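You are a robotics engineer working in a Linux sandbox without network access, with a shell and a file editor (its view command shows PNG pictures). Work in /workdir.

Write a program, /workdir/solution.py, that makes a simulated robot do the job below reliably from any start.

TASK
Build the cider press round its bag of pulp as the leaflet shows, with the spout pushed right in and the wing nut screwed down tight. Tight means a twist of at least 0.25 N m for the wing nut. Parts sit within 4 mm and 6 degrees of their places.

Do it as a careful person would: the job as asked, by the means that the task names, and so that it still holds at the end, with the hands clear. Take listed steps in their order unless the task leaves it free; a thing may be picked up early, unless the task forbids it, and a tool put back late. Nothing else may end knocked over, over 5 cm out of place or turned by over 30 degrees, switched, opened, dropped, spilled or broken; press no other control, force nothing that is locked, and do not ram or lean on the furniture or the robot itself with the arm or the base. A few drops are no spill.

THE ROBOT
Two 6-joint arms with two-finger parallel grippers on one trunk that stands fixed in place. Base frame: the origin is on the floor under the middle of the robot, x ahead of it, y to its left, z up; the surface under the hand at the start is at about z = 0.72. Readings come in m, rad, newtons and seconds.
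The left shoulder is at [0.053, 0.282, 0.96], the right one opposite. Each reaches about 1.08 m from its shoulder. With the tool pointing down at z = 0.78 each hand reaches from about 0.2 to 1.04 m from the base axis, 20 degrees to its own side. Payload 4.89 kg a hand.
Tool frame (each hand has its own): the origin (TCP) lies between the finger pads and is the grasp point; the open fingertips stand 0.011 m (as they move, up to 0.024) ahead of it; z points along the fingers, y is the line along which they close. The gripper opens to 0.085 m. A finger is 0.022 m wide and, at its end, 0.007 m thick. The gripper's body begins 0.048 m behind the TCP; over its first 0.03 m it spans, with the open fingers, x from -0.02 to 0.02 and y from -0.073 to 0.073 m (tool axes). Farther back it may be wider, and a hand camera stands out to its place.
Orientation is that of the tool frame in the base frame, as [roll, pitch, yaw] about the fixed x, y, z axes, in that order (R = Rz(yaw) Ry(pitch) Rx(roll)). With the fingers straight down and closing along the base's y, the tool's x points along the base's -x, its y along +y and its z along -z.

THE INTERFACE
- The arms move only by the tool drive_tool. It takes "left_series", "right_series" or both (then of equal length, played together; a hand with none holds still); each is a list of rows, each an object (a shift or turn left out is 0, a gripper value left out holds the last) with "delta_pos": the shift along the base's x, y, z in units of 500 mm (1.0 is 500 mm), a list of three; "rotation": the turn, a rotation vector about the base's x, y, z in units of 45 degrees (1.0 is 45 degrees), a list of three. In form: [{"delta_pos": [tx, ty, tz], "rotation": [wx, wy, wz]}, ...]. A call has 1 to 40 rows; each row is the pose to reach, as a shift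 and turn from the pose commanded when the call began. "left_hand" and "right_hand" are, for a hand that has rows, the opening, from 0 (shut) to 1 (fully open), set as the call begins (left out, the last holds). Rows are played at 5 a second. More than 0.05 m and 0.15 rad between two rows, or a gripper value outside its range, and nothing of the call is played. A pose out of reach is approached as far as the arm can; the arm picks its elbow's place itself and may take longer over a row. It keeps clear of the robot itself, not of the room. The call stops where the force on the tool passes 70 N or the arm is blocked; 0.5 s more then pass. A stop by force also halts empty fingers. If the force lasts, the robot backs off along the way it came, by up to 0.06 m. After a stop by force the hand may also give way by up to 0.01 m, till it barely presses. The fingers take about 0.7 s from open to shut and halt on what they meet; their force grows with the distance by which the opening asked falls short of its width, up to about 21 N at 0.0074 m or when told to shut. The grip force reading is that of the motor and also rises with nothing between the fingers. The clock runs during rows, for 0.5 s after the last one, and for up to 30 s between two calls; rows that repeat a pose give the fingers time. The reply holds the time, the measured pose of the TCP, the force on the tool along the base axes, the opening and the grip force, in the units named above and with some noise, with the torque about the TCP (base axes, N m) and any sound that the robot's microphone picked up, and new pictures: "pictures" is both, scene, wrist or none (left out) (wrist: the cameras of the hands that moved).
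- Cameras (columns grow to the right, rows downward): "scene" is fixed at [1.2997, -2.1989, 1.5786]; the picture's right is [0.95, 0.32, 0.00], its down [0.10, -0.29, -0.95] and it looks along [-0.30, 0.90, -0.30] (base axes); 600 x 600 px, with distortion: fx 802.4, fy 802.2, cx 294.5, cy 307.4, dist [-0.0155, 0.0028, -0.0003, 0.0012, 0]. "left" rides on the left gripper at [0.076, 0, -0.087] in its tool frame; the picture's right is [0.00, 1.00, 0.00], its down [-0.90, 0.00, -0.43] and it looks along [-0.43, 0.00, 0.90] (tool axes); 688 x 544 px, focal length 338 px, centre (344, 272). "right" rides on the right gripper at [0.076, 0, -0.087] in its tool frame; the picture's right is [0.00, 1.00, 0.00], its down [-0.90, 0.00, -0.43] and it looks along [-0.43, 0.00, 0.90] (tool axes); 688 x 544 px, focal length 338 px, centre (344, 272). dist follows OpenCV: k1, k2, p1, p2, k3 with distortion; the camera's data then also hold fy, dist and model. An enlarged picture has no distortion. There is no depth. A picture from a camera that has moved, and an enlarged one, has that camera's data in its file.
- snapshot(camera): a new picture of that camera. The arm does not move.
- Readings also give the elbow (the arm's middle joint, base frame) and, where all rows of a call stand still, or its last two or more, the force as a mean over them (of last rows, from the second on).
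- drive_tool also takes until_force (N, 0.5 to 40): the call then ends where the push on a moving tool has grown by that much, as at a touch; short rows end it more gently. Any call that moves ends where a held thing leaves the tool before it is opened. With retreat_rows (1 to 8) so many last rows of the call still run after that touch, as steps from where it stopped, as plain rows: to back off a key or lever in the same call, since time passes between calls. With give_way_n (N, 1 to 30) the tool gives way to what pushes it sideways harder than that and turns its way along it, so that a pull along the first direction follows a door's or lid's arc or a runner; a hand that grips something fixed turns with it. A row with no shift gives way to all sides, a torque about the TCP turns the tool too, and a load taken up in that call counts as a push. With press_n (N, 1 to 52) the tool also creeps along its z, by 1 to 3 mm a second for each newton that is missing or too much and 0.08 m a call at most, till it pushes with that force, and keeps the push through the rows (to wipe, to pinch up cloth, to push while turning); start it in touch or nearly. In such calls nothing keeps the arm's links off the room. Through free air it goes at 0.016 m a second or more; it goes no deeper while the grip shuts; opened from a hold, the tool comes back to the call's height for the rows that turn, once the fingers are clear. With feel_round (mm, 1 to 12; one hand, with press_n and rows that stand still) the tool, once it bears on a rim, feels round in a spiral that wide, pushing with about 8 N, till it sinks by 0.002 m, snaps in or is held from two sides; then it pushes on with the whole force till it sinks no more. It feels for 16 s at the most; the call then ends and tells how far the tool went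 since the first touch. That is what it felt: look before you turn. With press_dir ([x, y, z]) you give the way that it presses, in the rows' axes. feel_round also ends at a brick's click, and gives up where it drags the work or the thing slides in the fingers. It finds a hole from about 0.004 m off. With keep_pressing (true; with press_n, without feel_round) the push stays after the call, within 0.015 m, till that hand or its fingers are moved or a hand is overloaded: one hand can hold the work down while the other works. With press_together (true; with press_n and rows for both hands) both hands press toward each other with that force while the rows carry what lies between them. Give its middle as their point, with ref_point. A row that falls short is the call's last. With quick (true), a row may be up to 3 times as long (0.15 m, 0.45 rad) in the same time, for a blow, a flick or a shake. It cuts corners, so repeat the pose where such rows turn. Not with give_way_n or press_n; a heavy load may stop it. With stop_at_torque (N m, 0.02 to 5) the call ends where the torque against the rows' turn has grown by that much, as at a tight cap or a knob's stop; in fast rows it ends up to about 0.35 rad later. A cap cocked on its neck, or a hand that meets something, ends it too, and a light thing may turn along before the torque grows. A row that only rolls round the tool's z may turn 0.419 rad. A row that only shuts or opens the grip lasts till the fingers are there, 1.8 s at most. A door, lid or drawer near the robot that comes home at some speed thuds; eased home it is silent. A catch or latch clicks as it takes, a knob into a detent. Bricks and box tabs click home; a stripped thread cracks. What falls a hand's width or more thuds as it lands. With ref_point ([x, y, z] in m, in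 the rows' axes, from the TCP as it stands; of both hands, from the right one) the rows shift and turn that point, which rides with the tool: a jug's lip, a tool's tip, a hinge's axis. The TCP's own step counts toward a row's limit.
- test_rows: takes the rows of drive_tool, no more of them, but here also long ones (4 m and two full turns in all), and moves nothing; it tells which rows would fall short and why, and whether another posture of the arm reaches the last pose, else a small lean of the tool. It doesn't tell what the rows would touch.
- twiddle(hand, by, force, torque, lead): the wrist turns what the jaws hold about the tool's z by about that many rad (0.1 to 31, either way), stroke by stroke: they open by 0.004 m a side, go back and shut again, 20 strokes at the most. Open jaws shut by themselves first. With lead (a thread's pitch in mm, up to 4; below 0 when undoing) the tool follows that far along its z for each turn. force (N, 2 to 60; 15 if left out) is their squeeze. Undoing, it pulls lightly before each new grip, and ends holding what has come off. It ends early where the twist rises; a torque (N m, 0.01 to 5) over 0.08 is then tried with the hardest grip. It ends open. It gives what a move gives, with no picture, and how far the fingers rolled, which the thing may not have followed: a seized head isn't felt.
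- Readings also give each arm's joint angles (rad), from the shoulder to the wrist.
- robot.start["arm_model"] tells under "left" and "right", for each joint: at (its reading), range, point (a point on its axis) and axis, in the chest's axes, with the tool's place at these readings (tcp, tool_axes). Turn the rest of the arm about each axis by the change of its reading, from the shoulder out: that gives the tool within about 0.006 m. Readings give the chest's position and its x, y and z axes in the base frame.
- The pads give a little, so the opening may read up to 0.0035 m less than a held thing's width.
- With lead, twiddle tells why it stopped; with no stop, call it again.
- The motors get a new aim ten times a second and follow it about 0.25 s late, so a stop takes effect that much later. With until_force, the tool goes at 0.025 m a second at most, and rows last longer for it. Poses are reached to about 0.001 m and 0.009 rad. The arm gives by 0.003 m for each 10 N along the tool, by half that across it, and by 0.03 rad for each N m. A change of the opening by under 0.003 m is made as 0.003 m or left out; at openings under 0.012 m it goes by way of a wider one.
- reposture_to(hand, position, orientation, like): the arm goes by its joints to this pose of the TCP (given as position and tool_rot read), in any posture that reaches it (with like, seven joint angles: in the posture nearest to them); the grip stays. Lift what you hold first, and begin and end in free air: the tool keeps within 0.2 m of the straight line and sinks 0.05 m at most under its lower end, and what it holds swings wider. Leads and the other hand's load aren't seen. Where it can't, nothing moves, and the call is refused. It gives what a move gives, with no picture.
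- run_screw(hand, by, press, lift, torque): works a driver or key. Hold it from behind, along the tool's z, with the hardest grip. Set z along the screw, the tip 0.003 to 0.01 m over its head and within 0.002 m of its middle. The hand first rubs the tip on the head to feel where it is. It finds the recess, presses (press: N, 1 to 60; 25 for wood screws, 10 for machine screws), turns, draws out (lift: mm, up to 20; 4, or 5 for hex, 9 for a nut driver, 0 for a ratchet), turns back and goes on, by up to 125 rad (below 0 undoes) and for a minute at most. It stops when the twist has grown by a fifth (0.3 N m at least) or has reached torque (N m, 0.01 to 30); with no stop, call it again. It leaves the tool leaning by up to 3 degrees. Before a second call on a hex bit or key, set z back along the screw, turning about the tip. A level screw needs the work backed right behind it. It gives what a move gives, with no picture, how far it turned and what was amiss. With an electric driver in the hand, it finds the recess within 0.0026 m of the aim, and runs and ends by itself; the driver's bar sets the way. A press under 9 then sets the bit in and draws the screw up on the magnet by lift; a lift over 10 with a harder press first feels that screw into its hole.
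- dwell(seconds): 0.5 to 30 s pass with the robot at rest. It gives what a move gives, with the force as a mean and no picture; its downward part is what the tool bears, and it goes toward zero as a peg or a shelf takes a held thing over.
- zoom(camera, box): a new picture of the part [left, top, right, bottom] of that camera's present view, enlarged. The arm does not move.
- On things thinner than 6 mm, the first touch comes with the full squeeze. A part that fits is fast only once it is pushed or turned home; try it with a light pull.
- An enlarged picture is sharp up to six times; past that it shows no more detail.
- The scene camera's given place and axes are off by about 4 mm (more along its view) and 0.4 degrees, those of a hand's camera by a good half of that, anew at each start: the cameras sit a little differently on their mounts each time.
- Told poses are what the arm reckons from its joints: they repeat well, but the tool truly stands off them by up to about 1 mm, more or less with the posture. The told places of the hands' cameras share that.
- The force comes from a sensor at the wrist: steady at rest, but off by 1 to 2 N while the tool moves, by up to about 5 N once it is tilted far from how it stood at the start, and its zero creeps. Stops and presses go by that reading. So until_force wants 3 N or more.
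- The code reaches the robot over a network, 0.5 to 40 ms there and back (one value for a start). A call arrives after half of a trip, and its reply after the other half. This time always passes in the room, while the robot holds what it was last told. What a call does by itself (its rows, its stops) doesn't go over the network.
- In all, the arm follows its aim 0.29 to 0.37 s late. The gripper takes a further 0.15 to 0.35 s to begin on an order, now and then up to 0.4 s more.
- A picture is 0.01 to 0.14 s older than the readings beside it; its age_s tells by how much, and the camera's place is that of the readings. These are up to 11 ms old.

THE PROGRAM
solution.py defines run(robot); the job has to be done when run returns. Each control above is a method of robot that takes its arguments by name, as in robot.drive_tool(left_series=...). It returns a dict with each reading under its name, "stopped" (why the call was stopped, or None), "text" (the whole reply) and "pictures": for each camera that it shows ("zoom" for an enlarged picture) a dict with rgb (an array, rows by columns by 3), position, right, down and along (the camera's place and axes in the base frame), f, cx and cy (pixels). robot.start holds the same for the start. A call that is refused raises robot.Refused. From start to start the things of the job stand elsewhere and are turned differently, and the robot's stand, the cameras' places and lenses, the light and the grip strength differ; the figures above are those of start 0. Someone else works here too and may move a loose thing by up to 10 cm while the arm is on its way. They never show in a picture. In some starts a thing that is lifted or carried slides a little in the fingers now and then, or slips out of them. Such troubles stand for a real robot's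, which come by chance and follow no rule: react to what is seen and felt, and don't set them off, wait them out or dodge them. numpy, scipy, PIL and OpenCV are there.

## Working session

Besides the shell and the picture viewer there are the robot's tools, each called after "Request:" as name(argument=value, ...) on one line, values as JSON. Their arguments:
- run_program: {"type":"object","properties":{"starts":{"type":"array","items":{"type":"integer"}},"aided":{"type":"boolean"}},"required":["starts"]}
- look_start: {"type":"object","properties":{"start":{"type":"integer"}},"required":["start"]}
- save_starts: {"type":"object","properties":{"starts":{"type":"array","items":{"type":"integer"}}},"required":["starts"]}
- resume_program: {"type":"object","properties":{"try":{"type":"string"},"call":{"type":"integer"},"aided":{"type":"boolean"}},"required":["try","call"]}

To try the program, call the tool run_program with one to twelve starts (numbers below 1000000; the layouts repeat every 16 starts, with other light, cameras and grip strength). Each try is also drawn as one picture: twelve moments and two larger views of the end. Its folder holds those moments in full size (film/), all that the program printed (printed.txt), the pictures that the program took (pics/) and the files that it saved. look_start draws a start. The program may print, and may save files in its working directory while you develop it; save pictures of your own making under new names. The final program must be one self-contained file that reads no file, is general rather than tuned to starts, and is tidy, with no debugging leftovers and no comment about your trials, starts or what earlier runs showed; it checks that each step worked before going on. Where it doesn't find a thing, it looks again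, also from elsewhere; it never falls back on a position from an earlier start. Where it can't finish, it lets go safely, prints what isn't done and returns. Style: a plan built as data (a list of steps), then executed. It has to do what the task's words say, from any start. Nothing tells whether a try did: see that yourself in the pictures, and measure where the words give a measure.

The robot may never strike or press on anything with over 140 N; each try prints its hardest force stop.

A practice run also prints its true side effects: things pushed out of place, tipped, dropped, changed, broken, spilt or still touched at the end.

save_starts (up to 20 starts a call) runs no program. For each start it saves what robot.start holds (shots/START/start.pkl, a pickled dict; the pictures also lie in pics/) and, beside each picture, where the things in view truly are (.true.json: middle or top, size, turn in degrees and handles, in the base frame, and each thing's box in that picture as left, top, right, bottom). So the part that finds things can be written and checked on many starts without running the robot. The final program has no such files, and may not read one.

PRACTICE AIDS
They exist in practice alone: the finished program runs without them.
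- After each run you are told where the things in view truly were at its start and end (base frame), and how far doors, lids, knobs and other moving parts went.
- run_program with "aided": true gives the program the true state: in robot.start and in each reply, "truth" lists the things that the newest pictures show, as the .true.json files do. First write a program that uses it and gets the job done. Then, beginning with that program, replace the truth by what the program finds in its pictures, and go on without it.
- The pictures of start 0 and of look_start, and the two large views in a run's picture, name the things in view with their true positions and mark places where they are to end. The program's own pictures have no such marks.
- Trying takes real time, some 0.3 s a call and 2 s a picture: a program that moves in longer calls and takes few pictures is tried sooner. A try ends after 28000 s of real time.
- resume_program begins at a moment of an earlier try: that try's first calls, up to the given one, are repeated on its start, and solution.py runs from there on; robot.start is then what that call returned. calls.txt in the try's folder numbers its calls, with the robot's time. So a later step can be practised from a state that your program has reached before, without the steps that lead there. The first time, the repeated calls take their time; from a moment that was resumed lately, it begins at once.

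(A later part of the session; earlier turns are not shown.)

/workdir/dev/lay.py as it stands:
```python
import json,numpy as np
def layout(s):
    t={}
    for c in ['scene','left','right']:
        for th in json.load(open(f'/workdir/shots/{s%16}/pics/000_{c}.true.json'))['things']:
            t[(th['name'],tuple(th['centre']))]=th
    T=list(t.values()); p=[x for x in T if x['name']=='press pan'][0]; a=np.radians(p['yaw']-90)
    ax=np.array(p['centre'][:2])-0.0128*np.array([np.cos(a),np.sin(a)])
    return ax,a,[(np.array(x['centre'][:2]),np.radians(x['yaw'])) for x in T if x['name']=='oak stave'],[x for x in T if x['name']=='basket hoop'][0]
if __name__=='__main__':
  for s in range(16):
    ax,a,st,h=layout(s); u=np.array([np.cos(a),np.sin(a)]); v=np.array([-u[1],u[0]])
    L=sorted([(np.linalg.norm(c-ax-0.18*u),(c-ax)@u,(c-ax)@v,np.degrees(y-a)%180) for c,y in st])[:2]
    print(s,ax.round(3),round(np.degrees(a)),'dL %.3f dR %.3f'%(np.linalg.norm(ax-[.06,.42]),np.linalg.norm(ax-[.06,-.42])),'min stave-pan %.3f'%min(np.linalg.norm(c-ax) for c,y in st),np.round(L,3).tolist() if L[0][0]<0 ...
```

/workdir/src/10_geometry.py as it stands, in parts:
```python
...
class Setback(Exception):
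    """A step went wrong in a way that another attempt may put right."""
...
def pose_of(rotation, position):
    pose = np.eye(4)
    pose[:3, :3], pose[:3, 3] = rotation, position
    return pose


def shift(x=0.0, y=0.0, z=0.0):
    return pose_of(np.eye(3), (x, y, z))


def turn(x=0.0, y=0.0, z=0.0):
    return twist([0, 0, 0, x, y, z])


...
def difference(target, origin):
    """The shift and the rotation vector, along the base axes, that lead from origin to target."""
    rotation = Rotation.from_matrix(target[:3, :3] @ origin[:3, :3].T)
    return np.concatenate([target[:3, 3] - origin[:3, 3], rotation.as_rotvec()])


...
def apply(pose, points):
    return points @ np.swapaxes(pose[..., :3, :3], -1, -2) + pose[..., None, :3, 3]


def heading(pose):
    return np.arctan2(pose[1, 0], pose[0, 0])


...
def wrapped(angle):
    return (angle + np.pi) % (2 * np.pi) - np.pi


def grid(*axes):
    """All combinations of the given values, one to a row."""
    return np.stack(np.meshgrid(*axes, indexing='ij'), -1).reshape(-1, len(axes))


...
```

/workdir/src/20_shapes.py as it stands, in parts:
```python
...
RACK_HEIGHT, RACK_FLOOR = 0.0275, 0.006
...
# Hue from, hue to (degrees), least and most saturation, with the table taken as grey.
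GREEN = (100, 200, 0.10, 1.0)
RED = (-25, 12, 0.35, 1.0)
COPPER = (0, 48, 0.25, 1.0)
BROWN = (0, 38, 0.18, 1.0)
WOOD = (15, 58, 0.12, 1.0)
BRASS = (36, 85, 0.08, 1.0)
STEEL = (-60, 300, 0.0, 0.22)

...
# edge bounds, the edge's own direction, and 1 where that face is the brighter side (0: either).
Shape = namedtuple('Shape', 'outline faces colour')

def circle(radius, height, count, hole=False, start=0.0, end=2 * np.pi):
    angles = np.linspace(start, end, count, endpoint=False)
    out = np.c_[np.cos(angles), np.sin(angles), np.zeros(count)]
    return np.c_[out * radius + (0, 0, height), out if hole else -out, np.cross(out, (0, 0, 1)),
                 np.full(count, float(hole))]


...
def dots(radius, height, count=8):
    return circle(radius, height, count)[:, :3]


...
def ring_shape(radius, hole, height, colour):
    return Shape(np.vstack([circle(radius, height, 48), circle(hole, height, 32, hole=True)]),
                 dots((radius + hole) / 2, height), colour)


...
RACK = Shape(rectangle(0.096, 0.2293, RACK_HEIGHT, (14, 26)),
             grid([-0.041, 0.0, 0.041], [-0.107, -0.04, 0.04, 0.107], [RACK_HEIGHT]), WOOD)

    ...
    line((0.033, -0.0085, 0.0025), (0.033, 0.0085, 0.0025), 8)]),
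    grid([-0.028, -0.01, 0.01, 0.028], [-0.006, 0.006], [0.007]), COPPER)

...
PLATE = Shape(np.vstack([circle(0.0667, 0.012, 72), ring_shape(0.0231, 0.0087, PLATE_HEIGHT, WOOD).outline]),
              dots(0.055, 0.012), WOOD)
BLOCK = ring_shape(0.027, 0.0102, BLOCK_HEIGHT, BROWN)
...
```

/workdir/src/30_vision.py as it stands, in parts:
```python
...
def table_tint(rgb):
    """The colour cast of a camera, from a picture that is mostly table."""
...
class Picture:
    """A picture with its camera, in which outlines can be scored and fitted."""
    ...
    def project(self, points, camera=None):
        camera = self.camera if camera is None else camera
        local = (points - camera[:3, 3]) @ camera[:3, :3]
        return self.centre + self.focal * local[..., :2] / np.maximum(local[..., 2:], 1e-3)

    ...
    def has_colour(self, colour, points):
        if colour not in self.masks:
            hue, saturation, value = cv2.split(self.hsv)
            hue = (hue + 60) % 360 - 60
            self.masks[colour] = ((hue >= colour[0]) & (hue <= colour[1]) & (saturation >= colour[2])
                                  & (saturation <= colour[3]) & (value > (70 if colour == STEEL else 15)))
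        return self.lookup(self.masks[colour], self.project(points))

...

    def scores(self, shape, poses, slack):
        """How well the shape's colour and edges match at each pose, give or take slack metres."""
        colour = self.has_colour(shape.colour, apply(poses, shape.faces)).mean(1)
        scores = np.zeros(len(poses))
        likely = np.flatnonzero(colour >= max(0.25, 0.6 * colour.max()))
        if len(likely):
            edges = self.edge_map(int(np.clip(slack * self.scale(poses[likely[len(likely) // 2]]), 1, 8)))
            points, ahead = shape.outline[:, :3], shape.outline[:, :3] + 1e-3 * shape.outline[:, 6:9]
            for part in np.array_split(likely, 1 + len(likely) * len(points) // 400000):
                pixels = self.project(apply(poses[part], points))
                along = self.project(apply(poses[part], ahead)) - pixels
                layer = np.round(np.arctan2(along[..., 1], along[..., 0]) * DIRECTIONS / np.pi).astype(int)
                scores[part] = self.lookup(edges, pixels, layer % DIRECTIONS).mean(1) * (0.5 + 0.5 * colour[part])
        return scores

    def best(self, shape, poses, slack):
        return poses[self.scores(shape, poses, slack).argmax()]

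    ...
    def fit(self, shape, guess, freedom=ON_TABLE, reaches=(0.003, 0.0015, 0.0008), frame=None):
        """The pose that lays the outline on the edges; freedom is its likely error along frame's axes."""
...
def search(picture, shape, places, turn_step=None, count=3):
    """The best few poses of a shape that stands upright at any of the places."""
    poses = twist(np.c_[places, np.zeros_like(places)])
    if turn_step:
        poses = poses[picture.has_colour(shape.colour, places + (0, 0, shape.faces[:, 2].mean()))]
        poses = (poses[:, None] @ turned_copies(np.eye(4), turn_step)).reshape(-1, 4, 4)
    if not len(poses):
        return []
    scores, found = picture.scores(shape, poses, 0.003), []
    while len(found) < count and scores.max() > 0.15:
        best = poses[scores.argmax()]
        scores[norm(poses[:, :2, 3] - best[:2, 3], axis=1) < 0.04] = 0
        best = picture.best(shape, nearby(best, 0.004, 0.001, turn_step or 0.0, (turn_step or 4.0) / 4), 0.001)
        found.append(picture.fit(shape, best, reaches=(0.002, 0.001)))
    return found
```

```bash
cd /workdir
cd src; python3 - <<'EOF'
s=open('20_shapes.py').read()
s=s.replace("""GREEN = (100, 200, 0.10, 1.0)
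RED = (-25, 12, 0.35, 1.0)
COPPER = (0, 48, 0.25, 1.0)
BROWN = (0, 38, 0.18, 1.0)
WOOD = (15, 58, 0.12, 1.0)
BRASS = (36, 85, 0.08, 1.0)
""","""GREEN = (115, 195, 0.08, 1.0)
RED = (-25, 10, 0.30, 1.0)
COPPER = (4, 52, 0.22, 1.0)
BROWN = (10, 35, 0.20, 1.0)
WOOD = (20, 66, 0.10, 1.0)
BRASS = (36, 100, 0.10, 1.0)
""")
s=s.replace("""Shape = namedtuple('Shape', 'outline faces colour')""","""# Faces are points that have the part's colour, and points around a loose part do not.
Shape = namedtuple('Shape', 'outline faces colour around', defaults=[None])""")
s=s.replace("""dots((radius + hole) / 2, height), colour)""","""dots((radius + hole) / 2, height), colour, dots(radius + 0.014, height / 2, 12))""")
s=s.replace("""[-0.107, -0.04, 0.04, 0.107], [RACK_HEIGHT]), WOOD)""","""[-0.107, -0.04, 0.04, 0.107], [RACK_HEIGHT]), WOOD,
             np.vstack([grid([-0.062, 0.062], [-0.1, 0.1], [0.02]), grid([-0.04, 0.0, 0.04], [-0.128, 0.128], [0.02])]))""")
s=s.replace("""[-0.006, 0.006], [0.007]), COPPER)""","""[-0.006, 0.006], [0.007]), COPPER,
    np.vstack([grid([-0.025, 0.0, 0.025], [-0.022, 0.022], [0.007]), grid([-0.043, 0.043], [-0.008, 0.008], [0.005])]))""")
s=s.replace("dots(0.055, 0.012), WOOD)","dots(0.055, 0.012), WOOD, dots(0.08, 0.006, 12))")
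open('20_shapes.py','w').write(s)
s=open('30_vision.py').read()
s=s.replace("""    def scores(self, shape, poses, slack):
        \"\"\"How well the shape's colour and edges match at each pose, give or take slack metres.\"\"\"
        colour = self.has_colour(shape.colour, apply(poses, shape.faces)).mean(1)
""","""    def colour_match(self, shape, poses, loose):
        match = self.has_colour(shape.colour, apply(poses, shape.faces)).mean(-1)
        if loose and shape.around is not None:
            match *= 1 - self.has_colour(shape.colour, apply(poses, shape.around)).mean(-1)
        return match

    def scores(self, shape, poses, slack, loose=False):
        \"\"\"How well the shape's colour and edges match at each pose, give or take slack metres.\"\"\"
        colour = self.colour_match(shape, poses, loose)
""")
s=s.replace("picture.scores(shape, poses, 0.003), []","picture.scores(shape, poses, 0.003, loose=True), []")
s=s.replace('"""The best few poses of a shape that stands upright at any of the places."""','"""The best few poses of a shape that stands upright at any of the places, each with its merit."""')
s=s.replace("""        found.append(picture.fit(shape, best, reaches=(0.002, 0.001)))
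""","""        best = picture.fit(shape, best, reaches=(0.002, 0.001))
        found.append((picture.scores(shape, best[None], 0.001, loose=True)[0], best))
""")
open('30_vision.py','w').write(s)
EOF
cat > 40_hand.py <<'EOF'
# ---------------------------------------------------------------------------------------------
# An arm with its gripper and camera
# ---------------------------------------------------------------------------------------------

FULL_OPENING = 0.085
ROLL_LIMIT = 2.92
JOINTS = [0, 1, 3, 4, 5, 6]


def fingertip(width):
    """How far the fingertips stand ahead of the tool centre point at this opening."""
    return np.sqrt(0.057 ** 2 - (width / 2 - 0.0052) ** 2) - 0.0325


def gripper_balls(width):
    """The gripper as balls (x, y, z, radius) in the tool frame."""
    tip, side = fingertip(width), width / 2
    finger = [(0.006, side + 0.0045, tip - 0.005, 0.005), (0.005, side + 0.007, tip - 0.015, 0.007),
              (0.004, side + 0.007, tip - 0.028, 0.008), (0.005, side + 0.018, tip - 0.049, 0.014),
              (0.002, 0.040 + side / 2.2, -0.047, 0.013), (0.002, 0.054 + side / 8, -0.068 - side / 3, 0.013)]
    balls = [(x * a, y * b, z, radius) for x, y, z, radius in finger for a in (-1, 1) for b in (-1, 1)]
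    return np.array(balls + [(0, 0, -0.068, 0.021), (0, 0, -0.12, 0.04), (0, 0, -0.17, 0.042), (0, 0, -0.23, 0.05),
                             (-0.045, 0, -0.10, 0.025), (0.08, 0, -0.10, 0.021)])


def moved_balls(pose, balls):
    centres = apply(pose, balls[:, :3]).reshape(-1, 3)
    return np.c_[centres, np.resize(balls[:, 3], len(centres))]


class Hand:
    """One arm: what it can reach, how it moves and what its camera sees."""

    def __init__(self, robot, side):
        self.robot, self.side, self.reading = robot, side, robot.start
        model = robot.start['arm_model'][side]
        self.chest = pose_of(np.transpose(robot.start['chest axes']), robot.start['chest position'])
        self.zero, self.limits, self.pivots, self.axes = (np.array(model[key])[JOINTS]
                                                          for key in ('at', 'range', 'point', 'axis'))
        self.axes /= norm(self.axes, axis=1, keepdims=True)
        self.zero_tool = pose_of(Rotation.from_matrix(np.transpose(model['tool_axes'])).as_matrix(), model['tcp'])
        self.base = apply(self.chest, self.pivots)[0]
        self.aim = self.tool
        self.tint = table_tint(robot.start['pictures'][side]['rgb'])
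        self.mount = inv(self.tool) @ Picture(robot.start['pictures'][side], self.tint).told
        self.correction = np.eye(4)
        self.load = None

    @property
    def tool(self):
        rotation = Rotation.from_euler('xyz', self.reading[self.side + '_tool_rot'])
        return pose_of(rotation.as_matrix(), self.reading[self.side + '_position'])

    @property
    def width(self):
        return self.reading[self.side + '_width']

    @property
    def force(self):
        return np.array(self.reading.get(self.side + '_mean force', self.reading[self.side + '_ft_force']))

    @property
    def moment(self):
        return np.array(self.reading[self.side + '_moment'])

    def chain(self, angles):
        """The tool's pose, and a point and the axis of each joint, at these joint angles."""
        pose, pivots, axes = self.chest, [], []
        rotations = Rotation.from_rotvec(self.axes * (angles - self.zero)[:, None]).as_matrix()
        for pivot, axis, rotation in zip(self.pivots, self.axes, rotations):
            pivots.append(pose[:3, :3] @ pivot + pose[:3, 3])
            axes.append(pose[:3, :3] @ axis)
            pose = pose @ pose_of(rotation, pivot - rotation @ pivot)
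        return pose @ self.zero_tool, np.array(pivots), np.array(axes)

    def bearing(self, pose):
        return np.arctan2(*(pose[:2, 3] - self.base[:2])[::-1])

    def solve(self, target):
        """Joint angles for the tool pose in the arm's present posture, or None."""
        start, angles = self.chest @ self.zero_tool, self.zero.copy()
        swing = self.bearing(target) - self.bearing(start)
        angles[0] += swing * self.axes[0, 2]
        angles[5] += wrapped(heading(target) - heading(start) - swing) * self.axes[5, 2]
        for _ in range(25):
            tool, pivots, axes = self.chain(angles)
            error = difference(target, tool)
            if norm(error) < 1e-4:
                angles[5] = wrapped(angles[5])
                return angles
            jacobian = np.c_[np.cross(axes, tool[:3, 3] - pivots), axes].T
            step = np.linalg.solve(jacobian.T @ jacobian + 1e-5 * np.eye(6), jacobian.T @ error)
            angles += step * min(1, 0.4 / abs(step).max())
            angles[:5] = np.clip(angles[:5], *self.limits[:5].T)
        return None

    def ease(self, *targets):
        """The least margin, in radians, to a straight elbow or a joint's limit at these tool poses."""
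        least = np.inf
        for target in targets:
            angles = self.solve(target)
            if angles is None:
                return -1.0
            least = min(least, angles[2] - 0.25, 2.6 - angles[2], ROLL_LIMIT - abs(angles[5]),
                        abs(np.sin(angles[4])) - 0.25)
        return least

    def body(self, target):
        """The whole arm as balls, with the tool at target."""
        tool, pivots, _ = self.chain(self.solve(target))
        elbow = pivots[2] + (pivots[4] - pivots[3])
        links = [(pivots[1], elbow, 0.06), (elbow, pivots[2], 0.06), (pivots[2], pivots[3], 0.05),
                 (pivots[3], pivots[4], 0.055), (pivots[4], pivots[5], 0.055)]
        balls = [np.c_[np.linspace(start, end, 10), np.full(10, radius)] for start, end, radius in links]
        return np.vstack(balls + [moved_balls(tool, gripper_balls(0.03))])

    def way(self, start, end, step=0.04, turn_step=0.13):
        """Poses along the straight way from start to end, turning the way round that the wrist allows."""
        first, last = self.solve(start), self.solve(end)
        yaw = 0.0 if first is None or last is None else (last - first)[[0, 5]] @ self.axes[[0, 5], 2]
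        rest = difference(turn(z=-yaw) @ end, start)[3:]
        offset = end[:3, 3] - start[:3, 3]
        count = int(max(norm(offset) / step, norm(rest + (0, 0, yaw)) / turn_step)) + 1
        return [pose_of((turn(z=yaw * share) @ turn(*(rest * share)) @ start)[:3, :3], start[:3, 3] + offset * share)
                for share in np.arange(1, count + 1) / count]

    def play(self, poses, width=None, **options):
        """Drive through the poses; returns why the arm stopped short, or None."""
        if width is not None:
            options[self.side + '_hand'] = min(1.0, width / FULL_OPENING)
        while poses:
            steps = np.array([difference(pose, self.aim) for pose in poses[:40]])
            count = int(np.argmax(np.append(norm(steps[:, 3:], axis=1) > 2.9, True)))
            rows = [{'delta_pos': (step[:3] / 0.5).tolist(), 'rotation': (step[3:] / (np.pi / 4)).tolist()}
                    for step in steps[:count]]
            self.reading = self.robot.drive_tool(**{self.side + '_series': rows}, **options)
            trace(self, options)  #DEV
            if self.reading['stopped']:
                self.aim = self.tool
                return self.reading['stopped']
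            self.aim, poses = poses[count - 1], poses[count:]
        return None

    def move(self, *targets, width=None, step=0.04):
        """Move through free air along straight lines."""
        poses = [self.aim]
        for target in targets:
            poses += self.way(poses[-1], target, step)
        stopped = self.play(poses[1:] + poses[-1:], width)
        if stopped or norm(self.tool[:3, 3] - targets[-1][:3, 3]) > 0.01:
            self.aim = self.tool
            raise Setback(f'the {self.side} hand did not get where it was sent ({stopped})')
        if norm(poses[-1][:3, 3] - poses[-2][:3, 3]) > 0.004:
            self.aim = self.tool

    def touch(self, target, force, step=0.002):
        """Creep towards target; returns whether a push of that force ended the move."""
        return self.play(self.way(self.aim, target, step, 0.02), until_force=force) is not None

    def rest(self, width=None):
        """Stand still, setting the opening if one is given."""
        self.play([self.aim] * (3 if width is None else 1), width)

    def look(self, points=None):
        """A picture from this hand, enlarged to the points if any are given."""
        if points is None:
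            data = self.robot.snapshot(camera=self.side)['pictures'][self.side]
        else:
            whole = self.robot.start['pictures'][self.side]
            size = np.array(whole['rgb'].shape[1::-1])
            local = apply(inv(self.tool @ self.mount @ self.correction), points)
            pixels = (whole['cx'], whole['cy']) + whole['f'] * local[:, :2] / np.maximum(local[:, 2:], 0.02)
            half = size * np.clip(((np.ptp(pixels, axis=0) + 24) / size).max(), 1 / 5, 1) / 2
            middle = np.clip((pixels.min(0) + pixels.max(0)) / 2, half, size - half)
            box = np.round([middle - half, middle + half]).astype(int).ravel().tolist()
            data = self.robot.zoom(camera=self.side, box=box)['pictures']['zoom']
        return Picture(data, self.tint, self.correction)

    def viewing(self, place, target, yaw):
        """The tool pose that puts the camera at place, looking at target."""
        along = (target - place) / norm(target - place)
        right = np.array([-np.sin(yaw), np.cos(yaw), 0])
        right -= along * (right @ along)
        right /= norm(right)
        return pose_of(np.array([right, np.cross(along, right), along]).T, place) @ inv(self.mount)


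EOF
cat > ../dev/devtop.py <<'EOF'
import pickle, os, time
LOG = open('log.txt', 'a')
CALLS = [0]
def log(*a):
    print(f'[{CALLS[0]}]', *[np.round(x, 4).tolist() if isinstance(x, (np.ndarray, float, np.floating)) else x for x in a], file=LOG, flush=True)
def six(p, o=np.eye(4)):
    return np.round(difference(inv(o) @ p, np.eye(4)) * 1000, 1)
def trace(hand, options):
    r = hand.reading
    extra = [l for l in r['text'].split('\n') if not l.startswith(('left_', 'right_', 'chest', 'time_s', 'left joints', 'right joints'))]
    print(f'[{CALLS[0]}]', 't', r['time_s'], hand.side, r[hand.side + '_position'], r[hand.side + '_tool_rot'], 'w', hand.width, 'F', hand.force.tolist(), 'M', hand.moment.tolist(), options, r['stopped'], extra, file=open('trace.txt', 'a'))
def mark(picture, shape, pose, tag):
    im = np.clip(picture.image, 0, 255).astype(np.uint8)
    for u in picture.project(apply(pose, shape.outline[:, :3])):
        if abs(u).max() < 2000: cv2.circle(im, (int(u[0] * 16), int(u[1] * 16)), 14, (255, 0, 255), -1, cv2.LINE_AA, 4)
    cv2.imwrite(f'm{CALLS[0]:03d}_{tag.replace(" ", "_")}.jpg', im[:, :, ::-1])
class Counted:
    def __init__(s, robot): s.__dict__['r'] = robot; s.__dict__['start'] = robot.start; s.__dict__['Refused'] = robot.Refused
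    def __getattr__(s, n):
        f = getattr(s.r, n)
        def g(**k):
            CALLS[0] += 1
            r = f(**k)
            if r.get('truth'): s.__dict__['truth'] = r['truth']
            return r
        return g


EOF
cat > ../dev/build.py <<'EOF'
import sys,glob,re
parts=[open(f).read() for f in sorted(glob.glob('/workdir/src/*.py'))]
mode=sys.argv[1] if len(sys.argv)>1 else 'dev'
if mode=='final':
    text=''.join(l for l in ''.join(parts).splitlines(True) if not l.rstrip().endswith('#DEV'))
else:
    text=parts[0]+open('/workdir/dev/devtop.py').read()+''.join(parts[1:])
    for f in sys.argv[2:]: text+='\n\n'+open(f).read()
open('/workdir/solution.py','w').write(text)
compile(text,'solution.py','exec'); print(len(text.splitlines()),'lines')
EOF
cd ../dev; cat > k1.py <<'EOF'
import pickle,glob,time,os
os.chdir('/tmp')
exec(''.join(open(f).read() for f in sorted(glob.glob('/workdir/src/[1-4]*.py'))))
class Rb: start=pickle.load(open('/workdir/shots/0/start.pkl','rb'))
h=Hand(Rb,'right'); np.set_printoptions(suppress=True,precision=3,linewidth=200)
for p,r in [([0.5288, -0.0766, 1.0928],None),([0.4887,-0.1172,1.0925],[3.14,-0.349,1.574]),([0.6518,-0.3631,0.7657],[-3.14,0.004,-2.48])]:
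    if r: t=time.time(); print(h.solve(pose_of(Rotation.from_euler('xyz',r).as_matrix(),p)),time.time()-t)
l=Hand(Rb,'left'); print(l.solve(pose_of(Rotation.from_euler('xyz',[3.14,1.072,1.571]).as_matrix(),[0.6196,0.0876,1.1952])))
for z in (0.75,0.8,0.9,1.0,1.04,1.1,1.2,1.3):
    print(z,[round(d,3) for d in np.arange(0.6,0.95,0.002) if l.ease(shift(0.06+d*0.8,0.42-d*0.6,z)@DOWN)>0][-1],end='; ')
print(h.mount,l.mount)
EOF
python3 k1.py
```

```text
[ 0.193 -0.053  1.807  1.825  1.229  1.773] 0.0013561248779296875
[-0.132  0.585  1.887  2.475  1.569 -0.794] 0.0008504390716552734
[-0.026  0.163  1.572  1.692  0.499 -1.621]
0.75 0.918; 0.8 0.916; 0.9 0.9; 1.0 0.87; 1.04 0.854; 1.1 0.824; 1.2 0.762; 1.3 0.676; [[-0.001 -0.902 -0.432  0.076]
 [ 1.    -0.    -0.001 -0.   ]
 [ 0.    -0.432  0.902 -0.087]
 [ 0.     0.     0.     1.   ]] [[ 0.001 -0.902 -0.432  0.077]
 [ 1.     0.001  0.     0.   ]
 [ 0.    -0.432  0.902 -0.087]
 [ 0.     0.     0.     1.   ]]
```

```bash
cd /workdir; ls; ls src dev; cat src/10_geometry.py src/20_shapes.py
```

```text
dev
pics
runs
shots
solution.py
src
start0
dev:
base0.py
build.py
devtop.py
e1.py
e2.py
e3.py
e4.py
e5.py
k1.py
lay.py
meas.py
mont.py
pan0.pkl
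pos.pkl
t1.py
t2.py
t3.py
t4.py
t5.py
v1.pkl
v1.py
v1_0.pkl
v1_1.pkl
v1b.py
v2.py

src:
10_geometry.py
20_shapes.py
30_vision.py
40_hand.py
"""Build the cider press round its bag of pulp, in the order of the leaflet.

Parts are found by fitting their outlines to pictures from the hand cameras. Each part is measured
again in the fingers, set in place under a force guard and checked before the next step begins.
Poses are 4 x 4 matrices and lengths are in metres. A part's frame has its origin under its middle.
"""
from collections import namedtuple
from itertools import product

import cv2
import numpy as np
from numpy.linalg import inv, norm
from scipy.optimize import least_squares, linear_sum_assignment
from scipy.spatial.transform import Rotation


class Setback(Exception):
    """A step went wrong in a way that another attempt may put right."""


# ---------------------------------------------------------------------------------------------
# Poses
# ---------------------------------------------------------------------------------------------

def pose_of(rotation, position):
    pose = np.eye(4)
    pose[:3, :3], pose[:3, 3] = rotation, position
    return pose


def shift(x=0.0, y=0.0, z=0.0):
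    return pose_of(np.eye(3), (x, y, z))


def turn(x=0.0, y=0.0, z=0.0):
    return twist([0, 0, 0, x, y, z])


def twist(step):
    """The pose, or poses, of a shift and a rotation vector given as six numbers."""
    step = np.asarray(step, float)
    poses = np.zeros(step.shape[:-1] + (4, 4))
    poses[..., :3, :3] = Rotation.from_rotvec(step[..., 3:]).as_matrix()
    poses[..., :3, 3], poses[..., 3, 3] = step[..., :3], 1
    return poses


def difference(target, origin):
    """The shift and the rotation vector, along the base axes, that lead from origin to target."""
    rotation = Rotation.from_matrix(target[:3, :3] @ origin[:3, :3].T)
    return np.concatenate([target[:3, 3] - origin[:3, 3], rotation.as_rotvec()])


def displaced(origin, step):
    return pose_of(twist(step)[:3, :3] @ origin[:3, :3], origin[:3, 3] + step[:3])


def apply(pose, points):
    return points @ np.swapaxes(pose[..., :3, :3], -1, -2) + pose[..., None, :3, 3]


def heading(pose):
    return np.arctan2(pose[1, 0], pose[0, 0])


def lean(pose):
    return np.arccos(np.clip(pose[2, 2], -1, 1))


def wrapped(angle):
    return (angle + np.pi) % (2 * np.pi) - np.pi


def grid(*axes):
    """All combinations of the given values, one to a row."""
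    return np.stack(np.meshgrid(*axes, indexing='ij'), -1).reshape(-1, len(axes))


def span(half, step):
    count = int(round(half / step))
    return np.arange(-count, count + 1) * step


DOWN = np.diag([-1.0, 1.0, -1.0, 1.0])


# ---------------------------------------------------------------------------------------------
# The parts
# ---------------------------------------------------------------------------------------------

NOMINAL_TABLE = 0.72
RIM_RADIUS, RIM_HEIGHT = 0.115, 0.070
SPINDLE_HEIGHT, BAG_HEIGHT = 0.241, 0.149
POCKET_COUNT, POCKET_RADIUS, POCKET_FLOOR = 14, 0.075, 0.052
SOCKET_MOUTH, SOCKET_DEPTH = 0.141, 0.028
STAVE_THICKNESS, STAVE_WIDTH, STAVE_LENGTH = 0.010, 0.027, 0.128
SPOUT_LENGTH, SPOUT_WIDTH, SPOUT_HEIGHT = 0.066, 0.024, 0.0143
SPOUT_FLOOR = 0.0585 - SPOUT_HEIGHT / 2
HOOP_HEIGHT, TAB_RADIUS, TAB_TOP = 0.019, 0.079, 0.043
RACK_HEIGHT, RACK_FLOOR = 0.0275, 0.006
RACK_SLOTS = ([(0.028, y) for y in (-0.087, -0.029, 0.029, 0.087)]
              + [(-0.028, y) for y in (-0.058, 0.0, 0.058)])

# Hue from, hue to (degrees), least and most saturation, with the table taken as grey.
GREEN = (115, 195, 0.08, 1.0)
RED = (-25, 10, 0.30, 1.0)
COPPER = (4, 52, 0.22, 1.0)
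BROWN = (10, 35, 0.20, 1.0)
WOOD = (20, 66, 0.10, 1.0)
BRASS = (36, 100, 0.10, 1.0)
STEEL = (-60, 300, 0.0, 0.22)

# An outline has a row for each point on an edge: its place, the direction onto the face that the
# edge bounds, the edge's own direction, and 1 where that face is the brighter side (0: either).
# Faces are points that have the part's colour, and points around a loose part do not.
Shape = namedtuple('Shape', 'outline faces colour around', defaults=[None])


def circle(radius, height, count, hole=False, start=0.0, end=2 * np.pi):
    angles = np.linspace(start, end, count, endpoint=False)
    out = np.c_[np.cos(angles), np.sin(angles), np.zeros(count)]
    return np.c_[out * radius + (0, 0, height), out if hole else -out, np.cross(out, (0, 0, 1)),
                 np.full(count, float(hole))]


def line(start, end, count, bright=0, facing=(0, 0, 1)):
    """An edge with its face on the left, as seen from the side that the face looks to."""
    start, end = np.array(start, float), np.array(end, float)
    along = (end - start) / norm(end - start)
    points = start + np.linspace(0.12, 0.88, count)[:, None] * (end - start)
    return np.c_[points, np.tile([*np.cross(facing, along), *along, bright], (count, 1))]


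def rectangle(size_x, size_y, height, counts, hole=False, bright=0):
    corners = [(x * size_x / 2, y * size_y / 2, height) for x, y in ((-1, -1), (1, -1), (1, 1), (-1, 1))]
    sides = [(corners[k], corners[(k + 1) % 4]) for k in range(4)]
    return np.vstack([line(*(side[::-1] if hole else side), counts[k % 2], bright or hole)
                      for k, side in enumerate(sides)])


def placed(pose, outline):
    rotation = pose[:3, :3].T
    return np.c_[apply(pose, outline[:, :3]), outline[:, 3:6] @ rotation, outline[:, 6:9] @ rotation,
                 outline[:, 9]]


def with_opposite(outline):
    return np.vstack([outline, placed(turn(z=np.pi), outline)])


def with_mirrored(outline):
    return np.vstack([outline, outline * (1, -1, 1, 1, -1, 1, 1, -1, 1, 1)])


def dots(radius, height, count=8):
    return circle(radius, height, count)[:, :3]


def pocket(number):
    """Where a stave stands in the pan; pockets count anticlockwise from the socket."""
    return turn(z=(number + 0.5) * 2 * np.pi / POCKET_COUNT) @ shift(POCKET_RADIUS, 0, POCKET_FLOOR)


def ring_shape(radius, hole, height, colour):
    return Shape(np.vstack([circle(radius, height, 48), circle(hole, height, 32, hole=True)]),
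                 dots((radius + hole) / 2, height), colour, dots(radius + 0.014, height / 2, 12))


RIM = Shape(np.vstack([circle(0.1149, RIM_HEIGHT, 60, start=0.2, end=6.1), circle(0.1107, RIM_HEIGHT, 60, True)]),
            dots(0.105, RIM_HEIGHT - 0.008, 12), GREEN)
SOCKET = np.vstack([with_mirrored(line((0.116, -0.0175, RIM_HEIGHT), (0.14, -0.0175, RIM_HEIGHT), 10)),
                    line((0.14, -0.0175, RIM_HEIGHT), (0.14, 0.0175, RIM_HEIGHT), 10)])
POCKETS = np.vstack([placed(pocket(k), rectangle(0.013, 0.030, RIM_HEIGHT - POCKET_FLOOR, (3, 4), hole=True))
                     for k in range(POCKET_COUNT)])
PAN = Shape(np.vstack([RIM.outline, SOCKET, POCKETS]), grid([0.122, 0.134], [-0.011, 0.011], [RIM_HEIGHT]), GREEN)
SPINDLE_TIP = Shape(circle(0.006, SPINDLE_HEIGHT, 40), dots(0.003, SPINDLE_HEIGHT), STEEL)

STAVE_TOP = Shape(np.vstack([rectangle(0.007, 0.024, STAVE_LENGTH, (4, 10)),
                             rectangle(STAVE_THICKNESS, STAVE_WIDTH, STAVE_LENGTH - 0.0015, (4, 10))]),
                  grid([0.0], [-0.008, 0.0, 0.008], [STAVE_LENGTH]), WOOD)
RACK = Shape(rectangle(0.096, 0.2293, RACK_HEIGHT, (14, 26)),
             grid([-0.041, 0.0, 0.041], [-0.107, -0.04, 0.04, 0.107], [RACK_HEIGHT]), WOOD,
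             np.vstack([grid([-0.062, 0.062], [-0.1, 0.1], [0.02]), grid([-0.04, 0.0, 0.04], [-0.128, 0.128], [0.02])]))

SPOUT = Shape(np.vstack([
    with_mirrored(line((-0.017, -0.012, SPOUT_HEIGHT), (0.031, -0.012, SPOUT_HEIGHT), 16)),
    with_mirrored(line((0.031, -0.0095, SPOUT_HEIGHT), (-0.017, -0.0095, SPOUT_HEIGHT), 12)),
    with_mirrored(line((-0.017, -0.0095, SPOUT_HEIGHT), (-0.017, -0.012, SPOUT_HEIGHT), 3, bright=1)),
    with_mirrored(line((-0.033, -0.012, 0.0035), (-0.017, -0.012, SPOUT_HEIGHT), 5)),
    line((-0.033, 0.0095, 0.0025), (-0.033, -0.0095, 0.0025), 8),
    line((0.033, -0.0085, 0.0025), (0.033, 0.0085, 0.0025), 8)]),
    grid([-0.028, -0.01, 0.01, 0.028], [-0.006, 0.006], [0.007]), COPPER,
    np.vstack([grid([-0.025, 0.0, 0.025], [-0.022, 0.022], [0.007]), grid([-0.043, 0.043], [-0.008, 0.008], [0.005])]))

BAND = Shape(np.vstack([circle(0.0857, HOOP_HEIGHT, 80), circle(0.0720, HOOP_HEIGHT, 80, hole=True)]),
             dots(0.079, HOOP_HEIGHT, 12), STEEL)
TABS = Shape(with_opposite(placed(shift(TAB_RADIUS), np.vstack([
    rectangle(0.004, 0.026, TAB_TOP - 0.001, (2, 8)), rectangle(0.004, 0.026, HOOP_HEIGHT, (2, 8))]))),
    grid([-TAB_RADIUS, TAB_RADIUS], [0.0], [TAB_TOP]), STEEL)

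PLATE_HEIGHT, BLOCK_HEIGHT, WASHER_HEIGHT, NUT_HEIGHT = 0.032, 0.026, 0.014, 0.024
PLATE = Shape(np.vstack([circle(0.0667, 0.012, 72), ring_shape(0.0231, 0.0087, PLATE_HEIGHT, WOOD).outline]),
              dots(0.055, 0.012), WOOD, dots(0.08, 0.006, 12))
BLOCK = ring_shape(0.027, 0.0102, BLOCK_HEIGHT, BROWN)
WASHER = ring_shape(0.021, 0.0099, WASHER_HEIGHT, BRASS)
HUB = ring_shape(0.018, 0.0083, NUT_HEIGHT, RED)
WINGS = Shape(with_opposite(with_mirrored(np.vstack([line((0.018, -0.0035, 0.025), (0.030, -0.0035, 0.0355), 5),
                                                     line((0.030, -0.0035, 0.0355), (0.043, -0.0035, 0.034), 5)]))),
              grid([-0.04, -0.032, -0.024, 0.024, 0.032, 0.04], [0.0], [0.03]), RED)
NUT = Shape(np.vstack([HUB.outline, WINGS.outline]), WINGS.faces, RED)
```

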